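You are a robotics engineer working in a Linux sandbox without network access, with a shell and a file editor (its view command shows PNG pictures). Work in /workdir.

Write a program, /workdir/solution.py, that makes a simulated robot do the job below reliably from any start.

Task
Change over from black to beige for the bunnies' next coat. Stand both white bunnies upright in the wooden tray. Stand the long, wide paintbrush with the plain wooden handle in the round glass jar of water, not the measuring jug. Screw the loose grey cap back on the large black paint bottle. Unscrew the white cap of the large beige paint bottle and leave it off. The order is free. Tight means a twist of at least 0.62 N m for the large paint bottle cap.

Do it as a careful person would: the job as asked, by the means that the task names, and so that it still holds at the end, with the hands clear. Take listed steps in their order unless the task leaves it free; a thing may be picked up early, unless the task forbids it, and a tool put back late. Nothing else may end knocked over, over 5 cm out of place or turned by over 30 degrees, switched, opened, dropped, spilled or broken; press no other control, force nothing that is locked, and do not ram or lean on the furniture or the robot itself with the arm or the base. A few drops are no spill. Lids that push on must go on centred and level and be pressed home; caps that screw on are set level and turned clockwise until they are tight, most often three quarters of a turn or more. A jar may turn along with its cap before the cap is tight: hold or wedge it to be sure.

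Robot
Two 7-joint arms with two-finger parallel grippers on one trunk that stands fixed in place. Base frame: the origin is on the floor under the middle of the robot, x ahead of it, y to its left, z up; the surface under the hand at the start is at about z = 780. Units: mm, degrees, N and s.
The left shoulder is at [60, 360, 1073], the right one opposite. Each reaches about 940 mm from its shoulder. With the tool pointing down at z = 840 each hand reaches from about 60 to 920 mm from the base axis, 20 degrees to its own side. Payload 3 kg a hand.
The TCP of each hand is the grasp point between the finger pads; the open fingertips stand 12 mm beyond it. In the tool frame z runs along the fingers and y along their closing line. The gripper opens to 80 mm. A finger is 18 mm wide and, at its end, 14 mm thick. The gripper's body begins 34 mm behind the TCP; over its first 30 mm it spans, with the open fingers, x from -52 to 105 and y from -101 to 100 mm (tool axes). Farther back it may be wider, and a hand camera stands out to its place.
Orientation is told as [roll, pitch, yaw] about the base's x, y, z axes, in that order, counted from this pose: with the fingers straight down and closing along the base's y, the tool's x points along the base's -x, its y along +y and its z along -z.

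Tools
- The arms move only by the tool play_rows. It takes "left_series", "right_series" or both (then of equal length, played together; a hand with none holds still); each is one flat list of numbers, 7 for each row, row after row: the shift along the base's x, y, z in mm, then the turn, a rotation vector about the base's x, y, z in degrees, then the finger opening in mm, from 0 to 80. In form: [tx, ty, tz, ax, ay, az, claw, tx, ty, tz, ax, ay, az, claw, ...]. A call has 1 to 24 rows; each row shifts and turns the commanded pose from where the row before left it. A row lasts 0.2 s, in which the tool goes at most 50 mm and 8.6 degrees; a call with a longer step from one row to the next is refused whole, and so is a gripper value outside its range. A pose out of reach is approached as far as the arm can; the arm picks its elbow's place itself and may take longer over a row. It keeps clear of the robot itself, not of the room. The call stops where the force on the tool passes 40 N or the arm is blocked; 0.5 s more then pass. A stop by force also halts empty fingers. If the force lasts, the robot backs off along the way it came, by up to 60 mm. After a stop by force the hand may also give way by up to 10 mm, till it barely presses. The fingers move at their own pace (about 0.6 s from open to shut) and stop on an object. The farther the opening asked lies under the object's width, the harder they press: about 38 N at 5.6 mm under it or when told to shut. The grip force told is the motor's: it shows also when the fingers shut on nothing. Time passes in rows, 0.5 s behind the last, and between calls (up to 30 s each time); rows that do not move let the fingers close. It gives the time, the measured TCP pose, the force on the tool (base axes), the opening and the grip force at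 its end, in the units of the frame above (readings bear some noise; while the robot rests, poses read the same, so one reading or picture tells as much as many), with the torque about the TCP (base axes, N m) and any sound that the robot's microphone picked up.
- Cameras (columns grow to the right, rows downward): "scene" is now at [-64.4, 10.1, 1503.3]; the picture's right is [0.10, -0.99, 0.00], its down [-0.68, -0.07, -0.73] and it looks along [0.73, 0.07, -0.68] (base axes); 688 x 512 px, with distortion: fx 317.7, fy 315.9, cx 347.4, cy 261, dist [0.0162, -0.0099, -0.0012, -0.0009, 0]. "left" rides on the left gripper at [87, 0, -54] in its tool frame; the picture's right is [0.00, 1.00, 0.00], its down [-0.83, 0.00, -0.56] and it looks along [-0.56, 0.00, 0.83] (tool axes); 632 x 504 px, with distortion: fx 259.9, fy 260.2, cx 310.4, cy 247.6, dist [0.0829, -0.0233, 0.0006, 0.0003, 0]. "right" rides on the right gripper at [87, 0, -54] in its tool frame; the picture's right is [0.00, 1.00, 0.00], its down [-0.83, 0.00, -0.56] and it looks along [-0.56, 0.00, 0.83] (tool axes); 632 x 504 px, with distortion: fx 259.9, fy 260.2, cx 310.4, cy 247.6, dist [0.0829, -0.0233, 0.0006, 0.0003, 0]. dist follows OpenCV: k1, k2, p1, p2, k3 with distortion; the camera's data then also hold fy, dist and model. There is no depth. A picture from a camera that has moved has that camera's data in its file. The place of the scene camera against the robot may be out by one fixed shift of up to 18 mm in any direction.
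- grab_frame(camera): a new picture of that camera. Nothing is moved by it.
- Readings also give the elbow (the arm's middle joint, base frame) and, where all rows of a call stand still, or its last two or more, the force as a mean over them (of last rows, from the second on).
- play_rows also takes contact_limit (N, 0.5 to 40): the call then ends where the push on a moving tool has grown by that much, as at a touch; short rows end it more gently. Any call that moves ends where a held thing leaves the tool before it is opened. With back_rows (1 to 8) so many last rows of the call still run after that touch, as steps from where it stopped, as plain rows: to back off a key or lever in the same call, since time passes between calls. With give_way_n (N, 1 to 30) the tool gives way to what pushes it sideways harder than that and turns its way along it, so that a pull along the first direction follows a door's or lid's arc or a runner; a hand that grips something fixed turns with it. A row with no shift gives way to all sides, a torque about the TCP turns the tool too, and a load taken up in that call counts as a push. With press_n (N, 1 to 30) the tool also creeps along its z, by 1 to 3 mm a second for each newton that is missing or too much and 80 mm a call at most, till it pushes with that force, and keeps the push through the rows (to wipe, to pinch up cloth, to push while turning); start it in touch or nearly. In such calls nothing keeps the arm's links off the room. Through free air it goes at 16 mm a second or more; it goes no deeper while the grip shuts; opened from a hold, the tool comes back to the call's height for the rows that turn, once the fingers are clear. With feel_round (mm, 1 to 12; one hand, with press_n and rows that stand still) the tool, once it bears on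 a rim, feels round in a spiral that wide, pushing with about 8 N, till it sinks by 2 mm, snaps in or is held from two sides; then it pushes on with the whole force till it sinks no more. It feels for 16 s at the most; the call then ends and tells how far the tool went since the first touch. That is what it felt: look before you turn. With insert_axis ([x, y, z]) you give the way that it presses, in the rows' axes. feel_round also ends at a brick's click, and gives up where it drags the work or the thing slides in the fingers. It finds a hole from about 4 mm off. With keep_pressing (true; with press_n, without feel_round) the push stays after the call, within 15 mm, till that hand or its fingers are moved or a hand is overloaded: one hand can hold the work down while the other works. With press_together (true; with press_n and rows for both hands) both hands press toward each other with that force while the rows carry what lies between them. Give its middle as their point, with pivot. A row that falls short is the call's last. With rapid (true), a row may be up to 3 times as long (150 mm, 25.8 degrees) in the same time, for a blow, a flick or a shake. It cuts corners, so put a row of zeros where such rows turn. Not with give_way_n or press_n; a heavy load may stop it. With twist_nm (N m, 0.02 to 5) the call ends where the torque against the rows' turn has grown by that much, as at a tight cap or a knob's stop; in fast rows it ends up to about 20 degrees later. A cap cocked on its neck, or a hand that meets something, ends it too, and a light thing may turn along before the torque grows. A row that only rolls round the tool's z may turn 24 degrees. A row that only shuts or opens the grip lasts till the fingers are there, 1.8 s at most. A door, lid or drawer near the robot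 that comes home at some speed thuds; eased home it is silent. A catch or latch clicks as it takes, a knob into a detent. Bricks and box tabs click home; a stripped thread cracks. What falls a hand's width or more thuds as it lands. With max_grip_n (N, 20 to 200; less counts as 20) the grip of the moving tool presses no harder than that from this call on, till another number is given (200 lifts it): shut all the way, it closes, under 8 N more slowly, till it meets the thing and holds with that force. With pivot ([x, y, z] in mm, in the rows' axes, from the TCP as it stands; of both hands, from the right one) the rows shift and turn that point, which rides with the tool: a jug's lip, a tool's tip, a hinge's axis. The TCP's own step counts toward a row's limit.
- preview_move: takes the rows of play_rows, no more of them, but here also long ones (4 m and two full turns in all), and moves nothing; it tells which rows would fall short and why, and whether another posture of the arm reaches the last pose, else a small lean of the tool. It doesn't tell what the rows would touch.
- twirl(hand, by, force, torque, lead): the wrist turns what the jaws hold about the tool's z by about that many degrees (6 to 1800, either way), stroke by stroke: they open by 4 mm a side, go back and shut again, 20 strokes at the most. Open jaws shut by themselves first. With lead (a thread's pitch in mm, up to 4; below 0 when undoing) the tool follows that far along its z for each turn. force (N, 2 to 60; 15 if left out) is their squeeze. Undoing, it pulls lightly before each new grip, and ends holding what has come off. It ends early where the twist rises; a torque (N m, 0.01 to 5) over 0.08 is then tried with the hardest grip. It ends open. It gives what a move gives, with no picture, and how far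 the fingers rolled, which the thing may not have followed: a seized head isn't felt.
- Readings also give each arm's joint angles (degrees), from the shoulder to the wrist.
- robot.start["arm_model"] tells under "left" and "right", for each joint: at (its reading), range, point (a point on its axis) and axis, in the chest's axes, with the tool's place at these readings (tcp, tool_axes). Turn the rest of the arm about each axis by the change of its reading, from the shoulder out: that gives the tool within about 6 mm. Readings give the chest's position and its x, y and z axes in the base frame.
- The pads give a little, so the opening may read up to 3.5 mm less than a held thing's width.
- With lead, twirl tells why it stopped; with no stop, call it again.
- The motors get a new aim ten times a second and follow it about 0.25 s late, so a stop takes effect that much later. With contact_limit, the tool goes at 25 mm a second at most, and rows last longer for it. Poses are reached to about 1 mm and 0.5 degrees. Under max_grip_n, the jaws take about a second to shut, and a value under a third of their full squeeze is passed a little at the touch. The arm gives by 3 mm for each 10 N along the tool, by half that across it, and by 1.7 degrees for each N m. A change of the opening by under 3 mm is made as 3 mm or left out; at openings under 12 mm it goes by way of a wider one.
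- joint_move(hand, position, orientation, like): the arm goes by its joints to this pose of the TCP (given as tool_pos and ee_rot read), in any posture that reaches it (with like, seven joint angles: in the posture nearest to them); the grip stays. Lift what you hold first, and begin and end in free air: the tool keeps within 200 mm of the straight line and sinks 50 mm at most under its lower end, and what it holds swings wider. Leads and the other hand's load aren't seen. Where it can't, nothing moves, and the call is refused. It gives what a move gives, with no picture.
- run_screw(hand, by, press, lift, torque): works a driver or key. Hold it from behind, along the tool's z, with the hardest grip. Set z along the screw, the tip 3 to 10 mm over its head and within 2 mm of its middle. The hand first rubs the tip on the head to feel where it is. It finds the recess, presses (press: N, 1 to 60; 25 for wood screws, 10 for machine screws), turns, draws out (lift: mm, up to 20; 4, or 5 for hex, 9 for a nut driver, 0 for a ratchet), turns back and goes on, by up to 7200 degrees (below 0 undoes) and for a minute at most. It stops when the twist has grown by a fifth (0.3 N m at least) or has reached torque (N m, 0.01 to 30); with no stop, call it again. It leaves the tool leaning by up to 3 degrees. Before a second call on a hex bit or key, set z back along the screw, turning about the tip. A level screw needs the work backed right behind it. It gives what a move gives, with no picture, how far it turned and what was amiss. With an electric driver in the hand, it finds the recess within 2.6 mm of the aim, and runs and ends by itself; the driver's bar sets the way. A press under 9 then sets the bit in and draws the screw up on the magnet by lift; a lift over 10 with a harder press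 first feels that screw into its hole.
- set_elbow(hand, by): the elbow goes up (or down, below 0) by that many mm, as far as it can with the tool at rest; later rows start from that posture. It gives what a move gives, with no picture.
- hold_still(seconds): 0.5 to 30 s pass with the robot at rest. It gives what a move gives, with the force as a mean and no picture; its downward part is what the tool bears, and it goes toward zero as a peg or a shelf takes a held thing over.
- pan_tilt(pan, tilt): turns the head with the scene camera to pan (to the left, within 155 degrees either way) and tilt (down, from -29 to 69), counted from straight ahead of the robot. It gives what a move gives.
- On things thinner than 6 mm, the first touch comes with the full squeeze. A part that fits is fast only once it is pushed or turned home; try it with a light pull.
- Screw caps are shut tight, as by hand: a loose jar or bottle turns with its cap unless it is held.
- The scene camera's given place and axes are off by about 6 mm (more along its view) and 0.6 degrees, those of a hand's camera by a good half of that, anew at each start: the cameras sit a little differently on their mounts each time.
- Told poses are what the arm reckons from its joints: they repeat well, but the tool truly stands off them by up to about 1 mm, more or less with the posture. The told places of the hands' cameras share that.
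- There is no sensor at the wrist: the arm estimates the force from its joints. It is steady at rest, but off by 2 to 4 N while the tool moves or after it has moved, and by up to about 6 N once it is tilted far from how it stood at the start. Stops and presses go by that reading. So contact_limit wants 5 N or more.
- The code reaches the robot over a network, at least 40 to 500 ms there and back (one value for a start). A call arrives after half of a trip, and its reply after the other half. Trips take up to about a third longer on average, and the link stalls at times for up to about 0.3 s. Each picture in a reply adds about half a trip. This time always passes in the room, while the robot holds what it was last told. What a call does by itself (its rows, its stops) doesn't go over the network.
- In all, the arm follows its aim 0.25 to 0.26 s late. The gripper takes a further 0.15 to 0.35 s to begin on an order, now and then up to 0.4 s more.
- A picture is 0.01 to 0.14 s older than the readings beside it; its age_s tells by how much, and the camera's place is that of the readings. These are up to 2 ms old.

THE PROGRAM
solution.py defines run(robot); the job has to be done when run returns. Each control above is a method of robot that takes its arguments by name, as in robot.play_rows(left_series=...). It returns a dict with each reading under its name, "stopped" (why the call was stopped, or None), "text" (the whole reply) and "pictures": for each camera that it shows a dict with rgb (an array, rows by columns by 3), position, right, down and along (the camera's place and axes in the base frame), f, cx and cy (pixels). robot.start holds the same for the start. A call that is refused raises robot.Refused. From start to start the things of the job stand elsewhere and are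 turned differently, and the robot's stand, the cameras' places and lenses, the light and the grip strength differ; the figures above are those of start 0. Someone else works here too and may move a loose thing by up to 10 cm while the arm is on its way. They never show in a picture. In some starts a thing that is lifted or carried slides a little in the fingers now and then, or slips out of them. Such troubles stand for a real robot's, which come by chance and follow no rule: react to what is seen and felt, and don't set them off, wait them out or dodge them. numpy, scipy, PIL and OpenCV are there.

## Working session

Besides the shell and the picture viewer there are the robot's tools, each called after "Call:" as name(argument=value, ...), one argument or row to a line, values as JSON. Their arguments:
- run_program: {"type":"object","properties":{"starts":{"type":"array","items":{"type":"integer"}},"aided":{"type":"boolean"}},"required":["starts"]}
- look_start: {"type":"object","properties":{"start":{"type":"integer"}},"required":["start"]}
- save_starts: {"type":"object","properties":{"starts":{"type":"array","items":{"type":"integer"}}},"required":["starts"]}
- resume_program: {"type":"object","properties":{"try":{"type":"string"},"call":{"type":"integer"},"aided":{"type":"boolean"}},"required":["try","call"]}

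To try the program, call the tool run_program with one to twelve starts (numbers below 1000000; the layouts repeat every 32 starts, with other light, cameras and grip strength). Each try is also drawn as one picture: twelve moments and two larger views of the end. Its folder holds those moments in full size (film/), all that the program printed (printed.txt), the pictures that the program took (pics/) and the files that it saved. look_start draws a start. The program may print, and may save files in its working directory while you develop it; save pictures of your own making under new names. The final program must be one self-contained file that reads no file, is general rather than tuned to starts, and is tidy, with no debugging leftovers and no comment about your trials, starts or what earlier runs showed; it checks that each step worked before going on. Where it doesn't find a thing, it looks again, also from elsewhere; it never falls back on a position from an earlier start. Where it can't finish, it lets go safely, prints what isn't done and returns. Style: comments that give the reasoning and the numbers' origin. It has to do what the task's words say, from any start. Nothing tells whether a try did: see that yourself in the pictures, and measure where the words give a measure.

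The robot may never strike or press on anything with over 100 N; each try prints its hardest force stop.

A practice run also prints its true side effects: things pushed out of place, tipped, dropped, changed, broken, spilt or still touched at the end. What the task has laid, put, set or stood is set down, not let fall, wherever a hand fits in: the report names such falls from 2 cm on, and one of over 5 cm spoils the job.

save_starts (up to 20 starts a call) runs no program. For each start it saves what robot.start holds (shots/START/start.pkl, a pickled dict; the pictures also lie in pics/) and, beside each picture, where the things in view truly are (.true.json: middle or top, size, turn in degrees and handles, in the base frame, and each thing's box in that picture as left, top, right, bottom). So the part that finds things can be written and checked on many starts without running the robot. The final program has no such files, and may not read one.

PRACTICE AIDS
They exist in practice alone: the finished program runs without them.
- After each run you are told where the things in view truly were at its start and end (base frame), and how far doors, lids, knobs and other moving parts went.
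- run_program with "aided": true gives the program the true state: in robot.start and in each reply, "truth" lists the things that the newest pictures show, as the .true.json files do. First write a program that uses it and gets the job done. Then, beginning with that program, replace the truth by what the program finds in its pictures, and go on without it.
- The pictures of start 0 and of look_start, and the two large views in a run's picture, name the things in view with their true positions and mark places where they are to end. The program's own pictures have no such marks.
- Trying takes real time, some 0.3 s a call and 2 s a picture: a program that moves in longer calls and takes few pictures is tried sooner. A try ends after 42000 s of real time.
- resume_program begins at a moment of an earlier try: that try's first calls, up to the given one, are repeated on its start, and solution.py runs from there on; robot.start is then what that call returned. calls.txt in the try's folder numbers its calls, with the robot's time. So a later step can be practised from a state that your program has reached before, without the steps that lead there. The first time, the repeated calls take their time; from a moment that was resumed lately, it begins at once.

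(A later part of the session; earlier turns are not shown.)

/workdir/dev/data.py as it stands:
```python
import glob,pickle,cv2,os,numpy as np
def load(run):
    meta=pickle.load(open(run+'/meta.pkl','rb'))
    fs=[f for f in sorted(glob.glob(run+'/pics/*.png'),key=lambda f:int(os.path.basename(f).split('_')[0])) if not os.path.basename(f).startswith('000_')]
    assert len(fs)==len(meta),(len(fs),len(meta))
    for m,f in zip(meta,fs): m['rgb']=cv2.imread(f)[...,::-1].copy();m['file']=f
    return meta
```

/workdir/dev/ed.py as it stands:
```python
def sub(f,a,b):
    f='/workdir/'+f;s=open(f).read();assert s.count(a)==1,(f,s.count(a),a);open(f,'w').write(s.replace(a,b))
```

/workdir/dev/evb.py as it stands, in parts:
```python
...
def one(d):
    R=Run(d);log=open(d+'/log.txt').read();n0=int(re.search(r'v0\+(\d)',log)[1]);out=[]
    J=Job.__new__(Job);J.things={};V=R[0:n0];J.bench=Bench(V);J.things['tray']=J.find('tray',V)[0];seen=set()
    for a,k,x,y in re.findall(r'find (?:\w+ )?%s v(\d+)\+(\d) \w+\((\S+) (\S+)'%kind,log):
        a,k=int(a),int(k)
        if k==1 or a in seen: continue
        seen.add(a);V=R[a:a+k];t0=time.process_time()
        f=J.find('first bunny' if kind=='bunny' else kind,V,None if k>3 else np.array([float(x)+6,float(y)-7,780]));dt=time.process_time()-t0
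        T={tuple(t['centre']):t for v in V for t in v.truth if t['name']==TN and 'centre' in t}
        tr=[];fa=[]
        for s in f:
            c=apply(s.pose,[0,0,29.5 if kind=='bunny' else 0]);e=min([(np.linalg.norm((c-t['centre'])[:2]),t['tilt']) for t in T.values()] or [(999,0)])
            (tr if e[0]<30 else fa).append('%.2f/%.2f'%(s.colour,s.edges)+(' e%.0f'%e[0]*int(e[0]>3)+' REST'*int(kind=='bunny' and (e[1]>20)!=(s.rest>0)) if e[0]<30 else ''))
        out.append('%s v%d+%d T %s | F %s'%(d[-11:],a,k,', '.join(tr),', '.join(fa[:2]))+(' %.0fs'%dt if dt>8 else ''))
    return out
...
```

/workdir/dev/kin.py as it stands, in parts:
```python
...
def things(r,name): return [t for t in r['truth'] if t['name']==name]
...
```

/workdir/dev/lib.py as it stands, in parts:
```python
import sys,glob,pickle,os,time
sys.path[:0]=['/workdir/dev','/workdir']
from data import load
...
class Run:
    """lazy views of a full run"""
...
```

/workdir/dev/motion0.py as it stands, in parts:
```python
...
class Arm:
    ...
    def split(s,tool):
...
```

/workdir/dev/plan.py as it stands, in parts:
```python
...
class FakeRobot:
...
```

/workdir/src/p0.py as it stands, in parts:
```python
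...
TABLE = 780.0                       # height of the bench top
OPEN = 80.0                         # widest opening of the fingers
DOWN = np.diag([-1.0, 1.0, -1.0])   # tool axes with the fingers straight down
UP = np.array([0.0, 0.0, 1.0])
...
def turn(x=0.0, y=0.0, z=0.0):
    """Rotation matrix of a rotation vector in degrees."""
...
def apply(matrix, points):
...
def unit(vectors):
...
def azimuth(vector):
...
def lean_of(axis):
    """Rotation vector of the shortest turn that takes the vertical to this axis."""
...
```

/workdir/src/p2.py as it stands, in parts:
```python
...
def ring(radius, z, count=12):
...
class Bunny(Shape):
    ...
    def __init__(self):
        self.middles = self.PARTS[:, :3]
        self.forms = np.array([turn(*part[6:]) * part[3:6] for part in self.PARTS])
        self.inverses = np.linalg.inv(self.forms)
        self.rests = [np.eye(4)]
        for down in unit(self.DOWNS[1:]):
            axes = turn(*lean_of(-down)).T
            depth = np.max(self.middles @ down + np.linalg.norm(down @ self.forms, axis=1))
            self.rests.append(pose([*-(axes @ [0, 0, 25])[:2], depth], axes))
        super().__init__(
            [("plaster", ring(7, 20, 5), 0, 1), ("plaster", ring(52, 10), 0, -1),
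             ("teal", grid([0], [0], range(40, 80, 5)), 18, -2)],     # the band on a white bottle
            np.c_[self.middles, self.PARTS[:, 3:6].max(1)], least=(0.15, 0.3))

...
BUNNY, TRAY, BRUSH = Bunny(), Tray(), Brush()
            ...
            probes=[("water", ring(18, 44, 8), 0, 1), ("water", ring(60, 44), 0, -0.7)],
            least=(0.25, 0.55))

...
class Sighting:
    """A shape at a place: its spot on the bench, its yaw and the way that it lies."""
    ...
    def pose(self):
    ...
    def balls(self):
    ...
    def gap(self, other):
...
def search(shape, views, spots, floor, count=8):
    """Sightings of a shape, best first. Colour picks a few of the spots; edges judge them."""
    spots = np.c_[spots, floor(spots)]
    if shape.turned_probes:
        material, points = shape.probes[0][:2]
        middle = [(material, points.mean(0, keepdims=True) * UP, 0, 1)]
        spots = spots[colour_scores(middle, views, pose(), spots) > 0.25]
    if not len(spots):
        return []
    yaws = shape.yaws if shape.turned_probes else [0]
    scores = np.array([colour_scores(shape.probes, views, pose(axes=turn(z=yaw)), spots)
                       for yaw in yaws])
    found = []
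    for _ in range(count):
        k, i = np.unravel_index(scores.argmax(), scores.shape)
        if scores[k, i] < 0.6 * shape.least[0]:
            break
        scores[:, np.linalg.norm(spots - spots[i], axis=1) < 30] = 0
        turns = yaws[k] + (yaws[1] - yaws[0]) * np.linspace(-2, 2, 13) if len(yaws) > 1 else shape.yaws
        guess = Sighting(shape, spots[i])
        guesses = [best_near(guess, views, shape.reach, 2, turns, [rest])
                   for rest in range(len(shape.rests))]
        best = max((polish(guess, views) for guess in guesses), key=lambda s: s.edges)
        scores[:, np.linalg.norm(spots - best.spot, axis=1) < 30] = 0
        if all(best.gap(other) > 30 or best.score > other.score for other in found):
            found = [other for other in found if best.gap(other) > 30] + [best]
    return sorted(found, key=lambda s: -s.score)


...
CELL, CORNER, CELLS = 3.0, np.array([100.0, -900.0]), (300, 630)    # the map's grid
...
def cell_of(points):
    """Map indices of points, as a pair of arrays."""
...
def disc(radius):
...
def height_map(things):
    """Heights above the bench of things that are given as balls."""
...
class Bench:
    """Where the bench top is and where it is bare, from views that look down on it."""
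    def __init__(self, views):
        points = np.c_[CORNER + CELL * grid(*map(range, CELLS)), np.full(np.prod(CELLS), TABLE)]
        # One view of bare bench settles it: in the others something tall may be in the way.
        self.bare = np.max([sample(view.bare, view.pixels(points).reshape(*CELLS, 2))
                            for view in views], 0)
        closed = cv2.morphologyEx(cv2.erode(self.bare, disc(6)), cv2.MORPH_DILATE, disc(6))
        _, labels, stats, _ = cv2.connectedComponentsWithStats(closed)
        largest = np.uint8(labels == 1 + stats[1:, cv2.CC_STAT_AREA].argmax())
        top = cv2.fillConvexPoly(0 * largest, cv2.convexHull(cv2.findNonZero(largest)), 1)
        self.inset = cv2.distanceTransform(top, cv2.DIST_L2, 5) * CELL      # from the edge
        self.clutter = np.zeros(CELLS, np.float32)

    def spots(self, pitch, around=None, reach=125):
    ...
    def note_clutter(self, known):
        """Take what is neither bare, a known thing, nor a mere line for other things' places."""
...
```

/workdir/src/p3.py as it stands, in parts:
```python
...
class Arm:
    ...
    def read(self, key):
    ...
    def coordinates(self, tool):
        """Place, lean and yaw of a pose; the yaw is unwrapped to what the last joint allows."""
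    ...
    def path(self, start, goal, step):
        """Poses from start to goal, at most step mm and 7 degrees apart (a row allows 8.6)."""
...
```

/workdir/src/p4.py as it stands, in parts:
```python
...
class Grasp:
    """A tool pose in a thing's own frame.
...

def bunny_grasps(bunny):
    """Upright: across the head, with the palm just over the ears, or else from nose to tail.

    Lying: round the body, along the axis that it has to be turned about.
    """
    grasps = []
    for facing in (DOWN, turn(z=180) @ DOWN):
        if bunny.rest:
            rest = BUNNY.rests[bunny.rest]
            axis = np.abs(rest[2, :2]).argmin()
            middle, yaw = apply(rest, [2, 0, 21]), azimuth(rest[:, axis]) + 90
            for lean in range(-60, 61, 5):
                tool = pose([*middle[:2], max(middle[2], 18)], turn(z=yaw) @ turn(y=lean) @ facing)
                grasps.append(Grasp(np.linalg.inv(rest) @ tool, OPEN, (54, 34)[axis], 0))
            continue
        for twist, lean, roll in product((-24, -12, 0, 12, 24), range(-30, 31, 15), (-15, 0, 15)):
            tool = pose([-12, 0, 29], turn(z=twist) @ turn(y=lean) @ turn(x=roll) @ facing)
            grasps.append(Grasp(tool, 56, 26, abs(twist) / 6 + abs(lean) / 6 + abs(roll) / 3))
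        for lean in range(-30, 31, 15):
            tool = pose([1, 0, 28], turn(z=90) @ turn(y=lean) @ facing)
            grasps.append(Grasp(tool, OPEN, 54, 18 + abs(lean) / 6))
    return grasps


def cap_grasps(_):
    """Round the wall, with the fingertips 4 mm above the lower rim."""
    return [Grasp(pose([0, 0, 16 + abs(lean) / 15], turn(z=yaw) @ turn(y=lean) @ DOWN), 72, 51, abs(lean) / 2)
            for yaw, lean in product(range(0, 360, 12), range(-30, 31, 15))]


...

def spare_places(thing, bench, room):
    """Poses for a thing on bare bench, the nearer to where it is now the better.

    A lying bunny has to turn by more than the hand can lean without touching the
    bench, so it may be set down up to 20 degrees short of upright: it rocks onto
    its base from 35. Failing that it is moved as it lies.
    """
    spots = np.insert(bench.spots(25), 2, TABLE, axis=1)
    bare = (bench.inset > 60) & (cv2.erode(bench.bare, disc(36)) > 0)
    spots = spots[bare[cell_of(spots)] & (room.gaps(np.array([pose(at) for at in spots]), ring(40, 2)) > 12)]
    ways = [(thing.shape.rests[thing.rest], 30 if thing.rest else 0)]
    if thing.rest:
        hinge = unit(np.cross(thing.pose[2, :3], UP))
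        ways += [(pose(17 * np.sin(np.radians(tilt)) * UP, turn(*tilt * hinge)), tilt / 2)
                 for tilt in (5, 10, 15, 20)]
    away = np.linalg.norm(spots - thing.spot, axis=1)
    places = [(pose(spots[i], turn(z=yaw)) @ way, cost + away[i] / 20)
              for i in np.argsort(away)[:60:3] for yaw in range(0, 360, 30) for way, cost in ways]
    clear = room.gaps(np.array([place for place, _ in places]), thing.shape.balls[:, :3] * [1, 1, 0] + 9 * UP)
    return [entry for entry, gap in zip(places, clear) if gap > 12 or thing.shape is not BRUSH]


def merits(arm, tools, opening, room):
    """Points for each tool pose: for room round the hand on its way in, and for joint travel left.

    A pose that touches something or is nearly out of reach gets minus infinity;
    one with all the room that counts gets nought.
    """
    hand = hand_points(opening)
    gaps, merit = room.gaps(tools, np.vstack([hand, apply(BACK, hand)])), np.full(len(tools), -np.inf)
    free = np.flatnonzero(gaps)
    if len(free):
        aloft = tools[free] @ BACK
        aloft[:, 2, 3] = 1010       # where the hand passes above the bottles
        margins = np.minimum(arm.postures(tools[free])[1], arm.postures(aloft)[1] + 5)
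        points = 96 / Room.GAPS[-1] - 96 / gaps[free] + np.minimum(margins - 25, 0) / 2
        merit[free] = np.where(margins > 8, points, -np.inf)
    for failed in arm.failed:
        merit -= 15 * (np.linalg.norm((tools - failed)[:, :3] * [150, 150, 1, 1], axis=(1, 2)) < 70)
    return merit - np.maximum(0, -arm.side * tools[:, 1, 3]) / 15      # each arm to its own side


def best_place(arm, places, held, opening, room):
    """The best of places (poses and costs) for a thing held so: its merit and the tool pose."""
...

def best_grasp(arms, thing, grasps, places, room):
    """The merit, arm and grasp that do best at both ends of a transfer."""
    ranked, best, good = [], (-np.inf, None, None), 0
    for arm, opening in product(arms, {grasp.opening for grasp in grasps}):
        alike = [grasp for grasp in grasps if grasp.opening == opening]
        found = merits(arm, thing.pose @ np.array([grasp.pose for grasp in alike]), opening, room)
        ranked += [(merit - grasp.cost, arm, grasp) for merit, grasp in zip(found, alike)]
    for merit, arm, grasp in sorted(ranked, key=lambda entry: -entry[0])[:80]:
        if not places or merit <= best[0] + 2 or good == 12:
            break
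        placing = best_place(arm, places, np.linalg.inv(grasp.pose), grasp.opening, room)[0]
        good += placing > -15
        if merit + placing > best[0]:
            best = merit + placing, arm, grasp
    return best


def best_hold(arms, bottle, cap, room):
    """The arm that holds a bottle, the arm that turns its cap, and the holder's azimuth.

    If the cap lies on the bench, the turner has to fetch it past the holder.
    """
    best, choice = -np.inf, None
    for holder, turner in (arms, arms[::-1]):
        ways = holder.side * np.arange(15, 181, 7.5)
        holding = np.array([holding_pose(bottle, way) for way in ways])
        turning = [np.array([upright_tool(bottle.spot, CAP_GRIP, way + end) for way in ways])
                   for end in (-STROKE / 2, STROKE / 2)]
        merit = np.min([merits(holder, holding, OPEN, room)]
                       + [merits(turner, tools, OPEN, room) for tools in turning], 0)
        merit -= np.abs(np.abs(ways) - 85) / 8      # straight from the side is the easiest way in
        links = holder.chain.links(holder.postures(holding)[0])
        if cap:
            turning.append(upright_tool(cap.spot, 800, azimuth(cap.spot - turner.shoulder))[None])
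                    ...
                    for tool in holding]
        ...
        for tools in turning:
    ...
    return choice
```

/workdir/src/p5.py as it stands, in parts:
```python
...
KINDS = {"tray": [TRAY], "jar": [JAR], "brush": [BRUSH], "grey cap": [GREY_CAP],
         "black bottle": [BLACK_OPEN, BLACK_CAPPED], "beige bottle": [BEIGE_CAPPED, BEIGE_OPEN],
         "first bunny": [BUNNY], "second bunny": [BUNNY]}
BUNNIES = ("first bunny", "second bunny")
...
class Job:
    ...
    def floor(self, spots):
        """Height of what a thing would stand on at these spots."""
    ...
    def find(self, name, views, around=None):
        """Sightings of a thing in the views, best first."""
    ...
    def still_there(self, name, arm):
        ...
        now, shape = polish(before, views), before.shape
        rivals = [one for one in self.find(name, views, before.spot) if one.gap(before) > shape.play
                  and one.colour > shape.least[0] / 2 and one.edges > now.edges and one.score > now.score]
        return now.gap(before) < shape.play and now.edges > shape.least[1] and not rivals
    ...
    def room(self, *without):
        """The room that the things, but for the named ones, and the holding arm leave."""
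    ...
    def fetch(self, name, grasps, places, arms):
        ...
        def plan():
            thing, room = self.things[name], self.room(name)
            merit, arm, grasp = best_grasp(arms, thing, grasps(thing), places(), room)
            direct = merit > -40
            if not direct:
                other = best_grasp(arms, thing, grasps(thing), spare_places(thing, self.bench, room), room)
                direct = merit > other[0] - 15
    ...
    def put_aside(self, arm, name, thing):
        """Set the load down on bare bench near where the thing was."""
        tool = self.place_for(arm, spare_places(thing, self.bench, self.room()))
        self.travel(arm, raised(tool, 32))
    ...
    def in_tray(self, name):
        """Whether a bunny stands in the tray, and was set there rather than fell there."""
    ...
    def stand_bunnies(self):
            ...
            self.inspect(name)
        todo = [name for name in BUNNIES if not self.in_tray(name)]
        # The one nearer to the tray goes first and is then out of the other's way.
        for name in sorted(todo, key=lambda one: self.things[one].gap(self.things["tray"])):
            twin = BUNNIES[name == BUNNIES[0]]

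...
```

```bash
cd /workdir && cat > dev/t.py <<'E'
from lib import *
from plan import FakeRobot
R=Run('020_start47');V=R[70:78];J=Job(FakeRobot(pickle.load(open('/workdir/shots/15/start.pkl','rb'))));J.bench=Bench(V)
for n in KINDS:
    if n not in BUNNIES: J.things[n]=J.find(n,V)[0]
J.things['first bunny']=Sighting(BUNNY,[640,108,780],-1);J.things['second bunny']=Sighting(BUNNY,[635,150,780],302,1)
J.bench.note_clutter(J.things.values())
print('front',CORNER[0]+CELL*np.flatnonzero(J.bench.inset.max(1))[0])
b=Sighting(BUNNY,[703,202,780],5,2);room=J.room('second bunny');G=bunny_grasps(b);P=spare_places(b,J.bench,room)
for arm in J.arms[:1]:
    m=merits(arm,b.pose@np.array([g.pose for g in G]),80,room)
    for g,x in zip(G,m):
        if x>-99: print(arm.coordinates(b.pose@g.pose)[3:].round(),'%.0f'%x,[ '%.0f'%best_place(arm,P[k::5],np.linalg.inv(g.pose),80,room)[0] for k in range(5)])
H=np.maximum(height_map(J.things.values()),J.bench.clutter)
cv2.imwrite('/tmp/a.png',cv2.resize(np.dstack([np.uint8(np.clip(H*3,0,255)),J.bench.bare*120,np.uint8(J.bench.inset>0)*80])[::-1,::-1],None,fx=2,fy=2))
E
cd dev; python t.py
```

```text
front 325.0
[ 39.   9.  -0. -78.] -28 ['-30', '-inf', '-inf', '-inf', '-inf']
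[ 34.   8.  -0. -78.] -12 ['-30', '-inf', '-inf', '-inf', '-inf']
[ 29.   6.  -0. -78.] -4 ['-30', '-inf', '-inf', '-inf', '-inf']
[ 24.   5.  -0. -78.] -4 ['-30', '-inf', '-inf', '-inf', '-inf']
[ 20.   4.  -0. -78.] -1 ['-30', '-inf', '-inf', '-inf', '-inf']
[ 15.   3.  -0. -78.] 0 ['-30', '-inf', '-inf', '-inf', '-inf']
[ 10.   2.  -0. -78.] 0 ['-30', '-inf', '-inf', '-inf', '-inf']
[  5.   1.  -0. -78.] 0 ['-30', '-inf', '-inf', '-inf', '-inf']
[  0.  -0.   0. -78.] 0 ['-30', '-inf', '-inf', '-inf', '-inf']
[ -5.  -1.   0. -78.] 0 ['-30', '-inf', '-inf', '-inf', '-inf']
[-10.  -2.   0. -78.] 0 ['-30', '-inf', '-inf', '-inf', '-inf']
[-15.  -3.   0. -78.] 0 ['-30', '-inf', '-inf', '-inf', '-inf']
[-20.  -4.   0. -78.] 0 ['-30', '-inf', '-inf', '-inf', '-inf']
[-24.  -5.   0. -78.] 0 ['-30', '-inf', '-inf', '-inf', '-inf']
[-29.  -6.   0. -78.] 0 ['-30', '-inf', '-inf', '-inf', '-inf']
```

View /tmp/a.png

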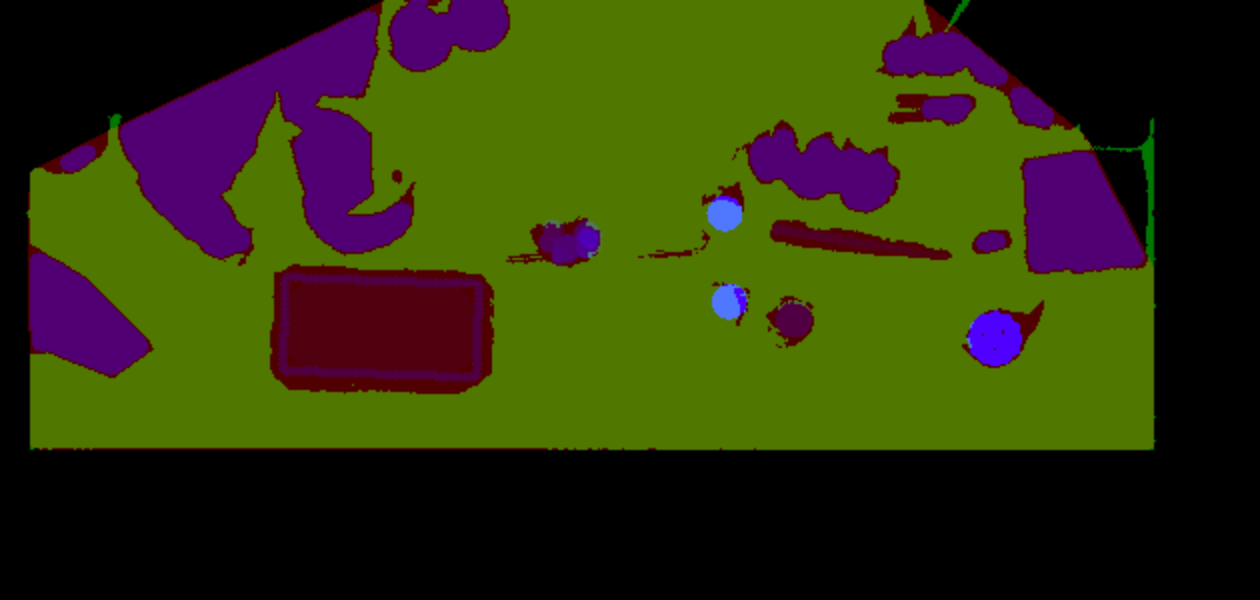

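```bash
cd /workdir && cat > /tmp/e.py <<'E'
import sys;sys.path.insert(0,'/workdir/dev')
from ed import sub
sub('src/p2.py','least=(0.15, 0.3))','least=(0.15, 0.42))')
sub('src/p2.py','''            least=(0.25, 0.55))''','''            least=(0.15, 0.6))''')
sub('src/p2.py','''        self.clutter = np.zeros(CELLS, np.float32)
''','''        self.front = CORNER[0] + CELL * top.any(1).argmax()
        self.clutter = np.zeros(CELLS, np.float32)
''')
s=open('/workdir/src/p4.py').read()
a=s.index('def bunny_grasps');b=s.index('def cap_grasps')
s=s[:a]+'''def bunny_grasps(bunny):
    """Upright: across the head, with the palm just over the ears, or else from nose to tail.

    Lying: round the body, along the axis that it has to be turned about. Where room
    is short, the fingers come in only just wide enough.
    """
    ways = []       # tool pose, width and cost
    for facing in (DOWN, turn(z=180) @ DOWN):
        if bunny.rest:
            rest = BUNNY.rests[bunny.rest]
            axis = np.abs(rest[2, :2]).argmin()
            middle, yaw = apply(rest, [2, 0, 21]), azimuth(rest[:, axis]) + 90
            for lean in range(-60, 61, 5):
                tool = pose([*middle[:2], max(middle[2], 18)], turn(z=yaw) @ turn(y=lean) @ facing)
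                ways.append((np.linalg.inv(rest) @ tool, (54, 34)[axis], 0))
            continue
        for twist, lean, roll in product((-24, -12, 0, 12, 24), range(-30, 31, 15), (-15, 0, 15)):
            tool = pose([-12, 0, 29], turn(z=twist) @ turn(y=lean) @ turn(x=roll) @ facing)
            ways.append((tool, 26, abs(twist) / 6 + abs(lean) / 6 + abs(roll) / 3))
        for lean in range(-30, 31, 15):
            ways.append((pose([1, 0, 28], turn(z=90) @ turn(y=lean) @ facing), 54, 18 + abs(lean) / 6))
    return [Grasp(tool, min(OPEN, width + slack), width, cost + extra)
            for tool, width, cost in ways for slack, extra in ((30, 0), (14, 10))]


'''+s[b:]
a=s.index('def spare_places');b=s.index('def merits')
s=s[:a]+'''def spare_places(thing, bench, room, arms):
    """Poses for a thing on bare bench, the nearer to where it is now the better.

    The front of the bench is preferred: farther back lies paper, which looks bare
    but is dragged along by opening fingers.
    """
    spots = np.insert(bench.spots(25), 2, TABLE, axis=1)
    bare = (bench.inset > 60) & (cv2.erode(bench.bare, disc(36)) > 0)
    roomy = room.gaps(np.array([pose(at) for at in spots]), ring(40, 2)) > 12
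    spots = spots[bare[cell_of(spots)] & roomy]
    costs = np.linalg.norm(spots - thing.spot, axis=1) / 25 + 20 * (spots[:, 0] > bench.front + 215)
    chosen = []
    for i in np.argsort(costs):
        if len(chosen) < 24 and all(np.linalg.norm(spots[i] - spots[k]) > 45 for k in chosen):
            chosen.append(i)
    footings = [(pose(spots[i], turn(z=yaw)), costs[i]) for i in chosen for yaw in range(0, 360, 30)]
    if thing.rest:
        return righting_places(thing, footings, room, arms)
    under = thing.shape.balls[:, :3] * [1, 1, 0] + 9 * UP
    gaps = room.gaps(np.array([place for place, _ in footings]), under)
    return [(place, cost) for (place, cost), gap in zip(footings, gaps)
            if gap > 12 and bench.inset[cell_of(apply(place, under))].min() > 20]


def righting_places(bunny, footings, room, arms):
    """Poses for a lying bunny on the footings.

    It has to turn by more than the hand can lean without touching the bench, so it
    is set down up to 25 degrees short of upright: it rocks onto its base from 34.
    Failing that it is laid where a hand can lean far over its ears to take it anew.
    """
    hinge, rest = unit(np.cross(bunny.pose[2, :3], UP)), BUNNY.rests[bunny.rest]
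    places = [(footing @ pose(17 * np.sin(np.radians(tilt)) * UP, turn(*tilt * hinge)), cost + tilt / 2)
              for footing, cost in footings for tilt in (15, 20, 25)]
    lying = np.array([footing for footing, _ in footings]) @ rest
    leaning = [grasp.pose for grasp in bunny_grasps(bunny) if not grasp.cost
               and abs(lean_of(-(rest @ grasp.pose)[:3, 2]) @ rest[:3, :3] @ hinge - 50) < 2.5]
    onward = np.max([merits(arm, lying @ tool, OPEN, room) for arm in arms for tool in leaning], 0)
    return places + [(place, cost + 30 - max(merit, -60))
                     for place, (_, cost), merit in zip(lying, footings, onward)]


'''+s[b:]
a=s.index('def best_grasp');b=s.index('def best_hold')
s=s[:a]+'''def ranked_grasps(arms, thing, grasps, room):
    """The merit, arm and grasp of each way to pick a thing up, best first."""
    ranked = []
    for arm, opening in product(arms, {grasp.opening for grasp in grasps}):
        alike = [grasp for grasp in grasps if grasp.opening == opening]
        found = merits(arm, thing.pose @ np.array([grasp.pose for grasp in alike]), opening, room)
        ranked += [(merit - grasp.cost, arm, grasp) for merit, grasp in zip(found, alike)]
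    return sorted(ranked, key=lambda entry: -entry[0])


def best_grasp(ranked, places, room):
    """The merit, arm and grasp that do best at both ends of a transfer."""
    best, good = (-np.inf, None, None), 0
    cheapest = min((cost for _, cost in places), default=np.inf)
    for merit, arm, grasp in ranked[:80]:
        if merit - cheapest <= best[0] + 2 or good == 12:
            break
        placing = best_place(arm, places, np.linalg.inv(grasp.pose), grasp.opening, room)[0]
        good += placing > -15
        if merit + placing > best[0]:
            best = merit + placing, arm, grasp
    return best


'''+s[b:]
open('/workdir/src/p4.py','w').write(s)
sub('src/p5.py','''            merit, arm, grasp = best_grasp(arms, thing, grasps(thing), places(), room)
''','''            ranked = ranked_grasps(arms, thing, grasps(thing), room)
            merit, arm, grasp = best_grasp(ranked, places(), room)
''')
sub('src/p5.py','best_grasp(arms, thing, grasps(thing), spare_places(thing, self.bench, room), room)','best_grasp(ranked, spare_places(thing, self.bench, room, arms), room)')
sub('src/p5.py','spare_places(thing, self.bench, self.room())','spare_places(thing, self.bench, self.room(), self.arms)')
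sub('src/p5.py','''        todo = [name for name in BUNNIES if not self.in_tray(name)]
        # The one nearer to the tray goes first and is then out of the other's way.
        for name in sorted(todo, key=lambda one: self.things[one].gap(self.things["tray"])):
''','''
        def hardship(name):
            """The freer or nearer one goes first and is then out of the other's way."""
            bunny = self.things[name]
            merit = ranked_grasps(self.arms, bunny, bunny_grasps(bunny), self.room(name))[0][0]
            return bunny.gap(self.things["tray"]) / 30 + 20 * (bunny.rest > 0) - merit

        todo = [name for name in BUNNIES if not self.in_tray(name)]
        for name in sorted(todo, key=hardship):
''')
E
python /tmp/e.py; cat > dev/world.py <<'E'
"""cached surveyed worlds of recorded runs"""
from lib import *
import re
from plan import FakeRobot
NM={id(v):k for k,v in list(globals().items()) if isinstance(v,Shape)}
def world(d):
    n=int(d.split('start')[1]);J=Job(FakeRobot(pickle.load(open('/workdir/shots/%d/start.pkl'%(n%32),'rb'))));f='/workdir/dev/cache/%d.pkl'%n
    if not os.path.exists(f):
        R=Run(d);V=R[0:int(re.search(r'v0\+(\d)',open(R.run+'/log.txt').read())[1])];J.bench=Bench(V)
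        for k in KINDS: J.things[k]=J.find(k,V)[0]
        J.bench.note_clutter(J.things.values());os.makedirs('/workdir/dev/cache',exist_ok=True)
        pickle.dump((J.bench.__dict__,{k:(NM[id(s.shape)],s.spot,s.yaw,s.rest) for k,s in J.things.items()}),open(f,'wb'))
    b,t=pickle.load(open(f,'rb'));J.bench=Bench.__new__(Bench);J.bench.__dict__=b;J.things={k:Sighting(globals()[s[0]],*s[1:]) for k,s in t.items()}
    return J
E
cat > dev/lying.py <<'E'
from world import *
from multiprocessing import Pool
cv2.setNumThreads(1)
def one(a):
    d,seed=a;J=world(d);r=np.random.default_rng(seed);n='first bunny';b=J.things[n];tw=J.things['second bunny'];H=height_map([t for k,t in J.things.items() if k!=n]);out=[];t0=time.process_time()
    while 1:
        u=r.choice([0,0,r.random(),1]);sp=b.spot*(1-u)+u*J.things['tray'].spot+[*r.normal(0,45,2),0];sp[2]=J.floor(sp[None,:2])[0]
        s=Sighting(BUNNY,sp,r.uniform(0,360),r.choice([1,1,2,2,3]))
        if np.maximum(H,J.bench.clutter)[height_map([s])>0].max()<7: break
    J.things[n]=s
    for k in range(4):
        s=J.things[n];room=J.room(n);P=spare_places(s,J.bench,room,J.arms)
        m,arm,g=best_grasp(ranked_grasps(J.arms,s,bunny_grasps(s),room),P,room)
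        if arm is None: out.append('NONE');break
        p=best_place(arm,P,np.linalg.inv(g.pose),g.opening,room)[1]@np.linalg.inv(g.pose);tilt=np.degrees(np.arccos(p[2,2]))
        out.append('%s %.0f ->(%d,%d) tilt %.0f'%(arm.name[0],m,*p[:2,3],tilt))
        if tilt<30: break
        f=p@np.linalg.inv(BUNNY.rests[s.rest]);J.things[n]=Sighting(BUNNY,f[:3,3],azimuth(f[:,0]),s.rest)
    return '%s (%d,%d,%d) r%d tw%d: %s  %.0fs'%(d[-2:],*sp,s.rest,np.linalg.norm(sp-tw.spot),' | '.join(out),time.process_time()-t0)
D=sorted(glob.glob('/workdir/runs/020*'))
with Pool(2) as p:
    for o in p.imap(one,[(d,s*10+i) for s in range(int(sys.argv[1])) for i,d in enumerate(D)]): print(o,flush=True)
E
cd dev; export OMP_NUM_THREADS=1 OPENBLAS_NUM_THREADS=1; time python lying.py 4
```

```text
38 (571,291,780) r1 tw694: l -30 ->(525,125) tilt 15  5s
39 (445,267,785) r3 tw266: l -32 ->(350,100) tilt 15  2s
40 (554,6,780) r1 tw65: NONE  0s
47 (660,78,780) r1 tw117: l -20 ->(525,75) tilt 15  6s
49 (616,24,780) r3 tw178: l -25 ->(525,275) tilt 15  2s
53 (553,313,780) r3 tw423: l -19 ->(425,525) tilt 15  3s
54 (451,362,785) r1 tw331: l -50 ->(450,675) tilt 20  3s
58 (467,240,780) r3 tw229: l -23 ->(375,75) tilt 15  1s
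38 (654,189,780) r1 tw565: l -32 ->(525,125) tilt 25  8s
39 (440,359,785) r1 tw294: l -45 ->(397,525) tilt 102 | l -8 ->(400,550) tilt 15  7s
40 (419,224,785) r3 tw249: l -19 ->(450,400) tilt 15  1s
47 (515,376,785) r2 tw230: NONE  0s
49 (737,111,780) r2 tw175: l -20 ->(525,275) tilt 15  1s
53 (409,250,785) r3 tw581: l -28 ->(350,75) tilt 15  1s
54 (742,300,780) r3 tw84: l -18 ->(525,225) tilt 15  1s
58 (680,180,780) r1 tw93: NONE  0s
38 (752,191,780) r2 tw530: l -21 ->(525,125) tilt 20  4s
39 (563,312,780) r2 tw163: l -28 ->(425,550) tilt 25  4s
40 (556,202,780) r1 tw155: l -29 ->(475,0) tilt 25  9s
47 (638,0,780) r2 tw197: l -41 ->(525,50) tilt 15  6s
49 (767,40,780) r1 tw100: l -54 ->(525,275) tilt 15  1s
53 (409,189,785) r1 tw604: NONE  0s
54 (629,431,780) r1 tw245: l -24 ->(425,675) tilt 15  4s
58 (748,188,780) r1 tw140: l -24 ->(375,25) tilt 15  3s
38 (751,183,780) r1 tw522: l -52 ->(472,550) tilt 102 | l -8 ->(475,575) tilt 15  7s
39 (639,279,780) r1 tw80: l -47 ->(415,622) tilt 102 | l -10 ->(425,600) tilt 20  9s
40 (384,221,785) r2 tw273: r -42 ->(425,-75) tilt 25  14s
47 (667,105,780) r2 tw90: l -20 ->(525,100) tilt 20  3s
49 (830,87,780) r3 tw157: l -26 ->(525,275) tilt 20  4s
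53 (562,316,780) r2 tw414: l -29 ->(425,525) tilt 25  7s
54 (677,265,780) r1 tw85: l -44 ->(447,34) tilt 102 | r -15 ->(425,25) tilt 20  10s
58 (666,291,780) r1 tw198: l -25 ->(375,75) tilt 20  6s
real	2m27.832s
user	4m45.118s
sys	0m6.939s
```

```bash
cd /workdir && cat > /tmp/e.py <<'E'
import sys;sys.path.insert(0,'/workdir/dev')
from ed import sub
sub('src/p4.py','''            for lean in range(-60, 61, 5):
                tool = pose([*middle[:2], max(middle[2], 18)], turn(z=yaw) @ turn(y=lean) @ facing)
                ways.append((np.linalg.inv(rest) @ tool, (54, 34)[axis], 0))
            continue
''','''            middle[2] = max(middle[2], 18)
            for lean in range(-60, 61, 5):
                tool = pose(middle, turn(z=yaw) @ turn(y=lean) @ facing)
                ways.append((np.linalg.inv(rest) @ tool, (54, 34)[axis], 0))
            for twist, lean, higher in product(range(-75, 91, 15), (-15, 0, 15), (2, 7)):
                tool = pose(middle + higher * UP, turn(z=yaw + twist) @ turn(y=lean) @ facing)
                ways.append((np.linalg.inv(rest) @ tool, 48, 10 + higher + abs(twist) / 6))
            continue
''')
sub('src/p4.py','''    Lying: round the body, along the axis that it has to be turned about. Where room
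    is short, the fingers come in only just wide enough.''','''    Lying: round the body, along the axis that it has to be turned about, or else any
    way that gets it out of a corner. Where room is short, the fingers open less.''')
sub('src/p2.py','''        if all(best.gap(other) > 30 or best.score > other.score for other in found):
''','''        if best.colour < shape.least[0] / 2:
            continue        # the outline has run off to something else
        if all(best.gap(other) > 30 or best.score > other.score for other in found):
''')
sub('src/p5.py','''        rivals = [one for one in self.find(name, views, before.spot) if one.gap(before) > shape.play
                  and one.colour > shape.least[0] / 2 and one.edges > now.edges and one.score > now.score]''','''        rivals = [one for one in self.find(name, views, before.spot)
                  if one.gap(before) > shape.play and one.edges > now.edges and one.score > now.score]''')
E
python /tmp/e.py; cd dev; rm -r cache; export OMP_NUM_THREADS=1 OPENBLAS_NUM_THREADS=1; time python lying.py 4 | grep "NONE\||"; (python evb.py jar '020*'; python evb.py brush '020*') > /tmp/b.txt; sed 's/^.*start//' /tmp/b.txt | awk '{printf "%s;  ", $0} END {print ""}'
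```

```text
40 (554,6,780) r1 tw65: l -59 ->(477,24) tilt 102 | l -11 ->(475,0) tilt 20  19s
39 (440,359,785) r1 tw294: l -45 ->(397,525) tilt 102 | l -8 ->(400,550) tilt 15  17s
47 (515,376,785) r2 tw230: l -63 ->(484,172) tilt 105 | l -10 ->(475,150) tilt 20  23s
58 (680,180,780) r1 tw93: l -62 ->(365,97) tilt 102 | l -9 ->(375,75) tilt 15  20s
53 (409,189,785) r1 tw277: NONE  0s
38 (751,183,780) r1 tw522: l -52 ->(472,550) tilt 102 | l -8 ->(475,575) tilt 15  19s
39 (639,279,780) r1 tw80: l -47 ->(415,622) tilt 102 | l -10 ->(425,600) tilt 20  18s
54 (677,265,780) r1 tw85: l -44 ->(447,34) tilt 102 | r -15 ->(425,25) tilt 20  20s
38 v0+8 T 0.67/0.96 | F 0.31/0.15, 0.14/0.16;  38 v32+8 T 0.69/0.95 | F 0.32/0.14, 0.20/0.11;  38 v69+3 T 0.65/1.09 | F ;  38 v87+8 T 0.65/0.82 | F 0.24/0.09;  38 v95+3 T 0.65/1.01 | F ;  38 v118+3 T 0.49/0.80 | F ;  39 v0+8 T 0.77/1.04 | F 0.33/0.14;  39 v37+3 T 0.59/1.09 | F ;  39 v60+3 T 0.45/0.81 | F ;  40 v0+8 T 0.62/0.85 | F 0.27/0.14;  40 v37+3 T 0.63/1.04 | F ;  40 v60+3 T 0.42/0.71 | F ;  47 v0+8 T 0.74/0.95 | F 0.29/0.17, 0.29/0.08;  47 v18+8 T 0.68/1.09 | F 0.28/0.19, 0.14/0.20;  47 v35+8 T 0.76/0.92 | F 0.26/0.18, 0.19/0.01;  47 v52+8 T 0.73/0.96 | F 0.29/0.18, 0.32/0.08;  47 v70+8 T 0.70/1.06 | F 0.34/0.18, 0.13/0.18;  49 v0+8 T 0.56/0.90 | F 0.22/0.16, 0.14/0.17;  49 v40+3 T 0.50/0.97 | F ;  49 v63+3 T 0.35/0.73 | F ;  53 v0+8 T 0.58/1.01 | F 0.33/0.16, 0.17/0.15;  53 v40+3 T 0.61/1.21 | F ;  53 v63+3 T 0.45/0.87 | F ;  54 v0+8 T 0.59/0.88 | F 0.21/0.14, 0.17/0.13;  54 v26+8 T 0.61/0.97 | F 0.41/0.00, 0.23/0.16;  54 v58+8 T 0.72/0.79 | F 0.24/0.10;  54 v95+3 T 0.45/1.20 | F ;  54 v98+3 T  | F 0.19/0.13, 0.23/0.08;  54 v101+3 T  | F 0.16/0.10, 0.13/0.12;  54 v104+8 T 0.63/0.89 | F 0.14/0.30, 0.08/0.17;  54 v112+3 T 0.54/1.20 | F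 ;  54 v135+3 T 0.49/0.83 | F ;  58 v0+8 T 0.59/1.00 | F 0.28/0.19, 0.08/0.31;  58 v37+3 T 0.63/1.06 | F ;  58 v60+3 T 0.52/0.75 | F ;  38 v0+8 T 1.12/0.62 | F 0.95/0.54, 0.81/0.55;  38 v32+8 T 1.10/0.65 | F 0.94/0.49, 0.83/0.52;  38 v72+3 T 1.20/0.75 | F 1.02/0.54, 0.91/0.57;  38 v76+3 T 1.02/0.76 | F 0.95/0.61, 0.86/0.64;  38 v80+3 T 1.08/0.67 e6 | F 1.01/0.54, 0.86/0.63;  38 v84+3 T 1.10/0.69 | F 0.96/0.60, 0.83/0.66;  38 v87+8 T 1.13/0.59 e5 | F 0.96/0.44, 0.80/0.45;  38 v98+3 T 1.25/0.69 | F 1.03/0.57, 0.86/0.70;  39 v0+8 T 1.15/0.66 | F 1.00/0.55, 0.85/0.57;  39 v40+3 T 1.20/0.88 | F 1.08/0.61, 0.91/0.72;  40 v0+8 T 1.12/0.66 | F 0.96/0.54, 0.83/0.50;  40 v40+3 T 1.21/0.78 | F 1.05/0.51, 0.90/0.61;  47 v0+8 T 0.96/0.68 | F 0.85/0.57, 0.78/0.51;  47 v18+8 T 0.95/0.71 | F 0.89/0.62, 0.53/0.87;  47 v35+8 T 1.02/0.77 | F 0.90/0.51, 0.85/0.51;  47 v52+8 T 0.95/0.67 | F 0.86/0.58, 0.76/0.52;  47 v70+8 T 0.94/0.72 | F 0.89/0.63, 0.78/0.54;  49 v0+8 T 1.07/0.65 | F 0.91/0.56, 0.79/0.49;  49 v43+3 T 1.19/0.82 | F 1.07/0.59, 0.90/0.62;  53 v0+8 T 1.16/0.67 | F 1.01/0.60, 0.85/0.61;  53 v43+3 T 1.22/0.87 | F 1.07/0.63, 0.89/0.70;  54 v0+8 T 1.04/0.73 | F 0.87/0.53, 0.76/0.62;  54 v26+8 T 1.04/0.71 | F 0.88/0.54, 0.78/0.52;  54 v58+8 T 1.15/0.63 | F 0.97/0.57, 0.83/0.53;  54 v104+8 T 1.09/0.73 | F 0.91/0.54, 0.79/0.62;  54 v115+3 T 1.15/0.86 | F 0.98/0.62, 0.80/0.70;  58 v0+8 T 1.08/0.68 | F 0.74/0.85, 0.98/0.56;  58 v40+3 T 1.19/0.81 | F 1.04/0.59, 0.87/0.66;  
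real	3m50.957s
user	7m13.262s
sys	0m12.280s
```

```bash
cd /workdir && awk '$1>745 && $1<1060' runs/020_start38/log.txt | grep -v "  at .* 9[79][0-9] -\?0 \|1060\|find \(tray\|first\|second\|grey\|black\|beige\)\|inspect" | cut -c1-180
```

```text
 763.6   find jar v69+3 JAR(500 -310 780 y0 r0 c0.59 e1.09) err 0.5 0.2
 774.5   find brush v72+3 BRUSH(636 -255 780 y82 r0 c1.20 e0.75) err 0.8 1.2 BRUSH(628 -303 780 y262 r0 c1.04 e0.52) err -7.2 -47.0
 774.5 grasp -39 ('right', '-25 0 15', 'cost 7')
 786.6       TRUE wide flat paintbrush 669 -215 785 yaw 80.0 tilt 153
 786.6   at right 634 -265 848 -15 2 0 82 q 14 27 -2 116 -19 44 -55
 786.6   find brush v75+1 BRUSH(664 -225 780 y81 r0 c1.04 e0.66) err -4.5 -10.0 BRUSH(658 -272 780 y261 r0 c1.02 e0.49) err 22.5 -16.0
 786.6 still brush False
 799.6   find brush v76+3 BRUSH(667 -214 780 y80 r0 c1.02 e0.76) err -2.0 0.8 BRUSH(660 -257 780 y258 r0 c0.95 e0.61) err 25.5 -0.8
 799.6 grasp -inf None
 799.6 grasp -59 ('right', '45 0 15', 'cost 18')
 815.9   at right 654 -287 848 -15 3 0 -102 q 44 36 -36 112 9 45 108
 815.9   find brush v79+1 BRUSH(662 -260 780 y260 r0 c0.88 e0.61) err 26.8 -4.0 BRUSH(656 -295 780 y260 r0 c0.77 e0.51) err 20.8 -39.2
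 815.9 still brush True
 821.5   grip right 5.7 F 37.0 T 0.23
 823.6       TRUE wide flat paintbrush 668 -215 810 yaw 78.0 tilt 150
 825.6       TRUE wide flat paintbrush 668 -215 903 yaw 78.0 tilt 150
 833.0       TRUE wide flat paintbrush 575 -268 903 yaw -90.0 tilt 148
 837.6       TRUE wide flat paintbrush 575 -269 815 yaw -90.0 tilt 148
 837.6   at right 575 -181 827 15 -0 0 90 q 16 23 2 130 32 26 -100
 843.0       TRUE wide flat paintbrush 576 -268 785 yaw -90.0 tilt 146
 843.0    stop right 575.5 -180.9 795.3 14.6 -0.4 0.0 90.1 | stopped in row 24 (right hand): the force on the tool changed by as much as was asked; the commanded pose now lies on t
 843.0 lowered 0.5 -0.0 0.1
 844.9       TRUE wide flat paintbrush 576 -268 785 yaw -90.0 tilt 153
 859.7   find brush v80+3 BRUSH(576 -268 780 y270 r0 c1.07 e0.68) err -0.0 0.2 BRUSH(577 -216 780 y92 r0 c1.01 e0.54) err 1.0 51.7
 859.7 grasp -11 ('right', '-15 0 14', 'cost 3')
 869.6   at right 577 -231 848 0 -0 0 92 q 19 19 -5 131 3 30 -79
 869.6   find brush v83+1 BRUSH(576 -266 780 y270 r0 c1.05 e0.87) err 0.5 2.4 BRUSH(574 -201 780 y93 r0 c0.92 e0.80) err -0.5 67.4
 869.6 still brush False
 882.6   find brush v84+3 BRUSH(576 -270 780 y271 r0 c1.10 e0.69) err 1.2 -1.1 BRUSH(576 -214 780 y92 r0 c1.02 e0.54) err 0.5 53.7
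 882.6 grasp -11 ('right', '-15 0 14', 'cost 3')
 892.3   at right 577 -229 848 0 -0 0 92 q 20 19 -6 131 4 30 -80
 897.9       TRUE wide flat paintbrush 578 -268 785 yaw -88.0 tilt 149
 897.9   grip right 7.2 F 36.8 T 0.11
 900.0       TRUE wide flat paintbrush 578 -269 810 yaw -88.0 tilt 149
 900.0 TROUBLE the load slipped out of the right hand
 901.6       TRUE wide flat paintbrush 582 -258 785 yaw -89.0 tilt 152
 901.6    stop right 577.2 -229.1 901.4 -0.2 -0.1 0.0 91.9 | stopped in row 5 (right hand): the held thing left the tool; the commanded pose is now the measured one
 948.2   find jar v87+8 JAR(500 -310 780 y0 r0 c0.60 e0.82) err 0.5 0.5 JAR(724 882 780 y0 r0 c0.13 e0.24) err 224.2 1192.0
 948.2   find brush v87+8 BRUSH(580 -254 780 y270 r0 c1.13 e0.59) err -2.2 4.2 BRUSH(580 -202 780 y92 r0 c0.96 e0.44) err -1.5 55.5
 971.8   find jar v95+3 JAR(500 -310 780 y0 r0 c0.59 e1.01) err 0.5 0.2
 983.9   find brush v98+3 BRUSH(582 -257 780 y271 r0 c1.25 e0.69) err -0.5 1.0 BRUSH(581 -207 780 y92 r0 c1.03 e0.57) err -0.8 50.8
 983.9 grasp -11 ('right', '-35 0 14', 'cost 0')
1000.0   at right 581 -222 848 0 -0 0 -89 q 20 20 -5 130 3 31 102
1000.0   find brush v101+1 BRUSH(582 -266 780 y270 r0 c1.13 e0.97) err 4.0 2.2 BRUSH(582 -194 780 y90 r0 c1.00 e0.63) err -0.2 64.0
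1000.0 still brush True
1006.2   grip right 7.2 F 37.5 T 0.14
1008.3       TRUE wide flat paintbrush 582 -258 809 yaw -89.0 tilt 151
1009.9       TRUE wide flat paintbrush 582 -258 857 yaw -89.0 tilt 151
1013.5       TRUE wide flat paintbrush 535 -310 966 yaw 0.0 tilt 145
1013.5   find jar v102+1 JAR(501 -310 780 y0 r0 c0.41 e1.12) err 0.8 0.2
1013.5 still jar True
1017.0       TRUE wide flat paintbrush 448 -309 1028 yaw 1.0 tilt 109
1017.0   at right 441 -309 1065 -0 66 0 0 q 10 16 -6 105 6 125 3
1020.9       TRUE wide flat paintbrush 445 -309 964 yaw 1.0 tilt 109
1029.3       TRUE wide flat paintbrush 471 -309 906 yaw 0.0 tilt 109
1031.4       TRUE wide flat paintbrush 462 -316 892 yaw 6.0 tilt 124
```

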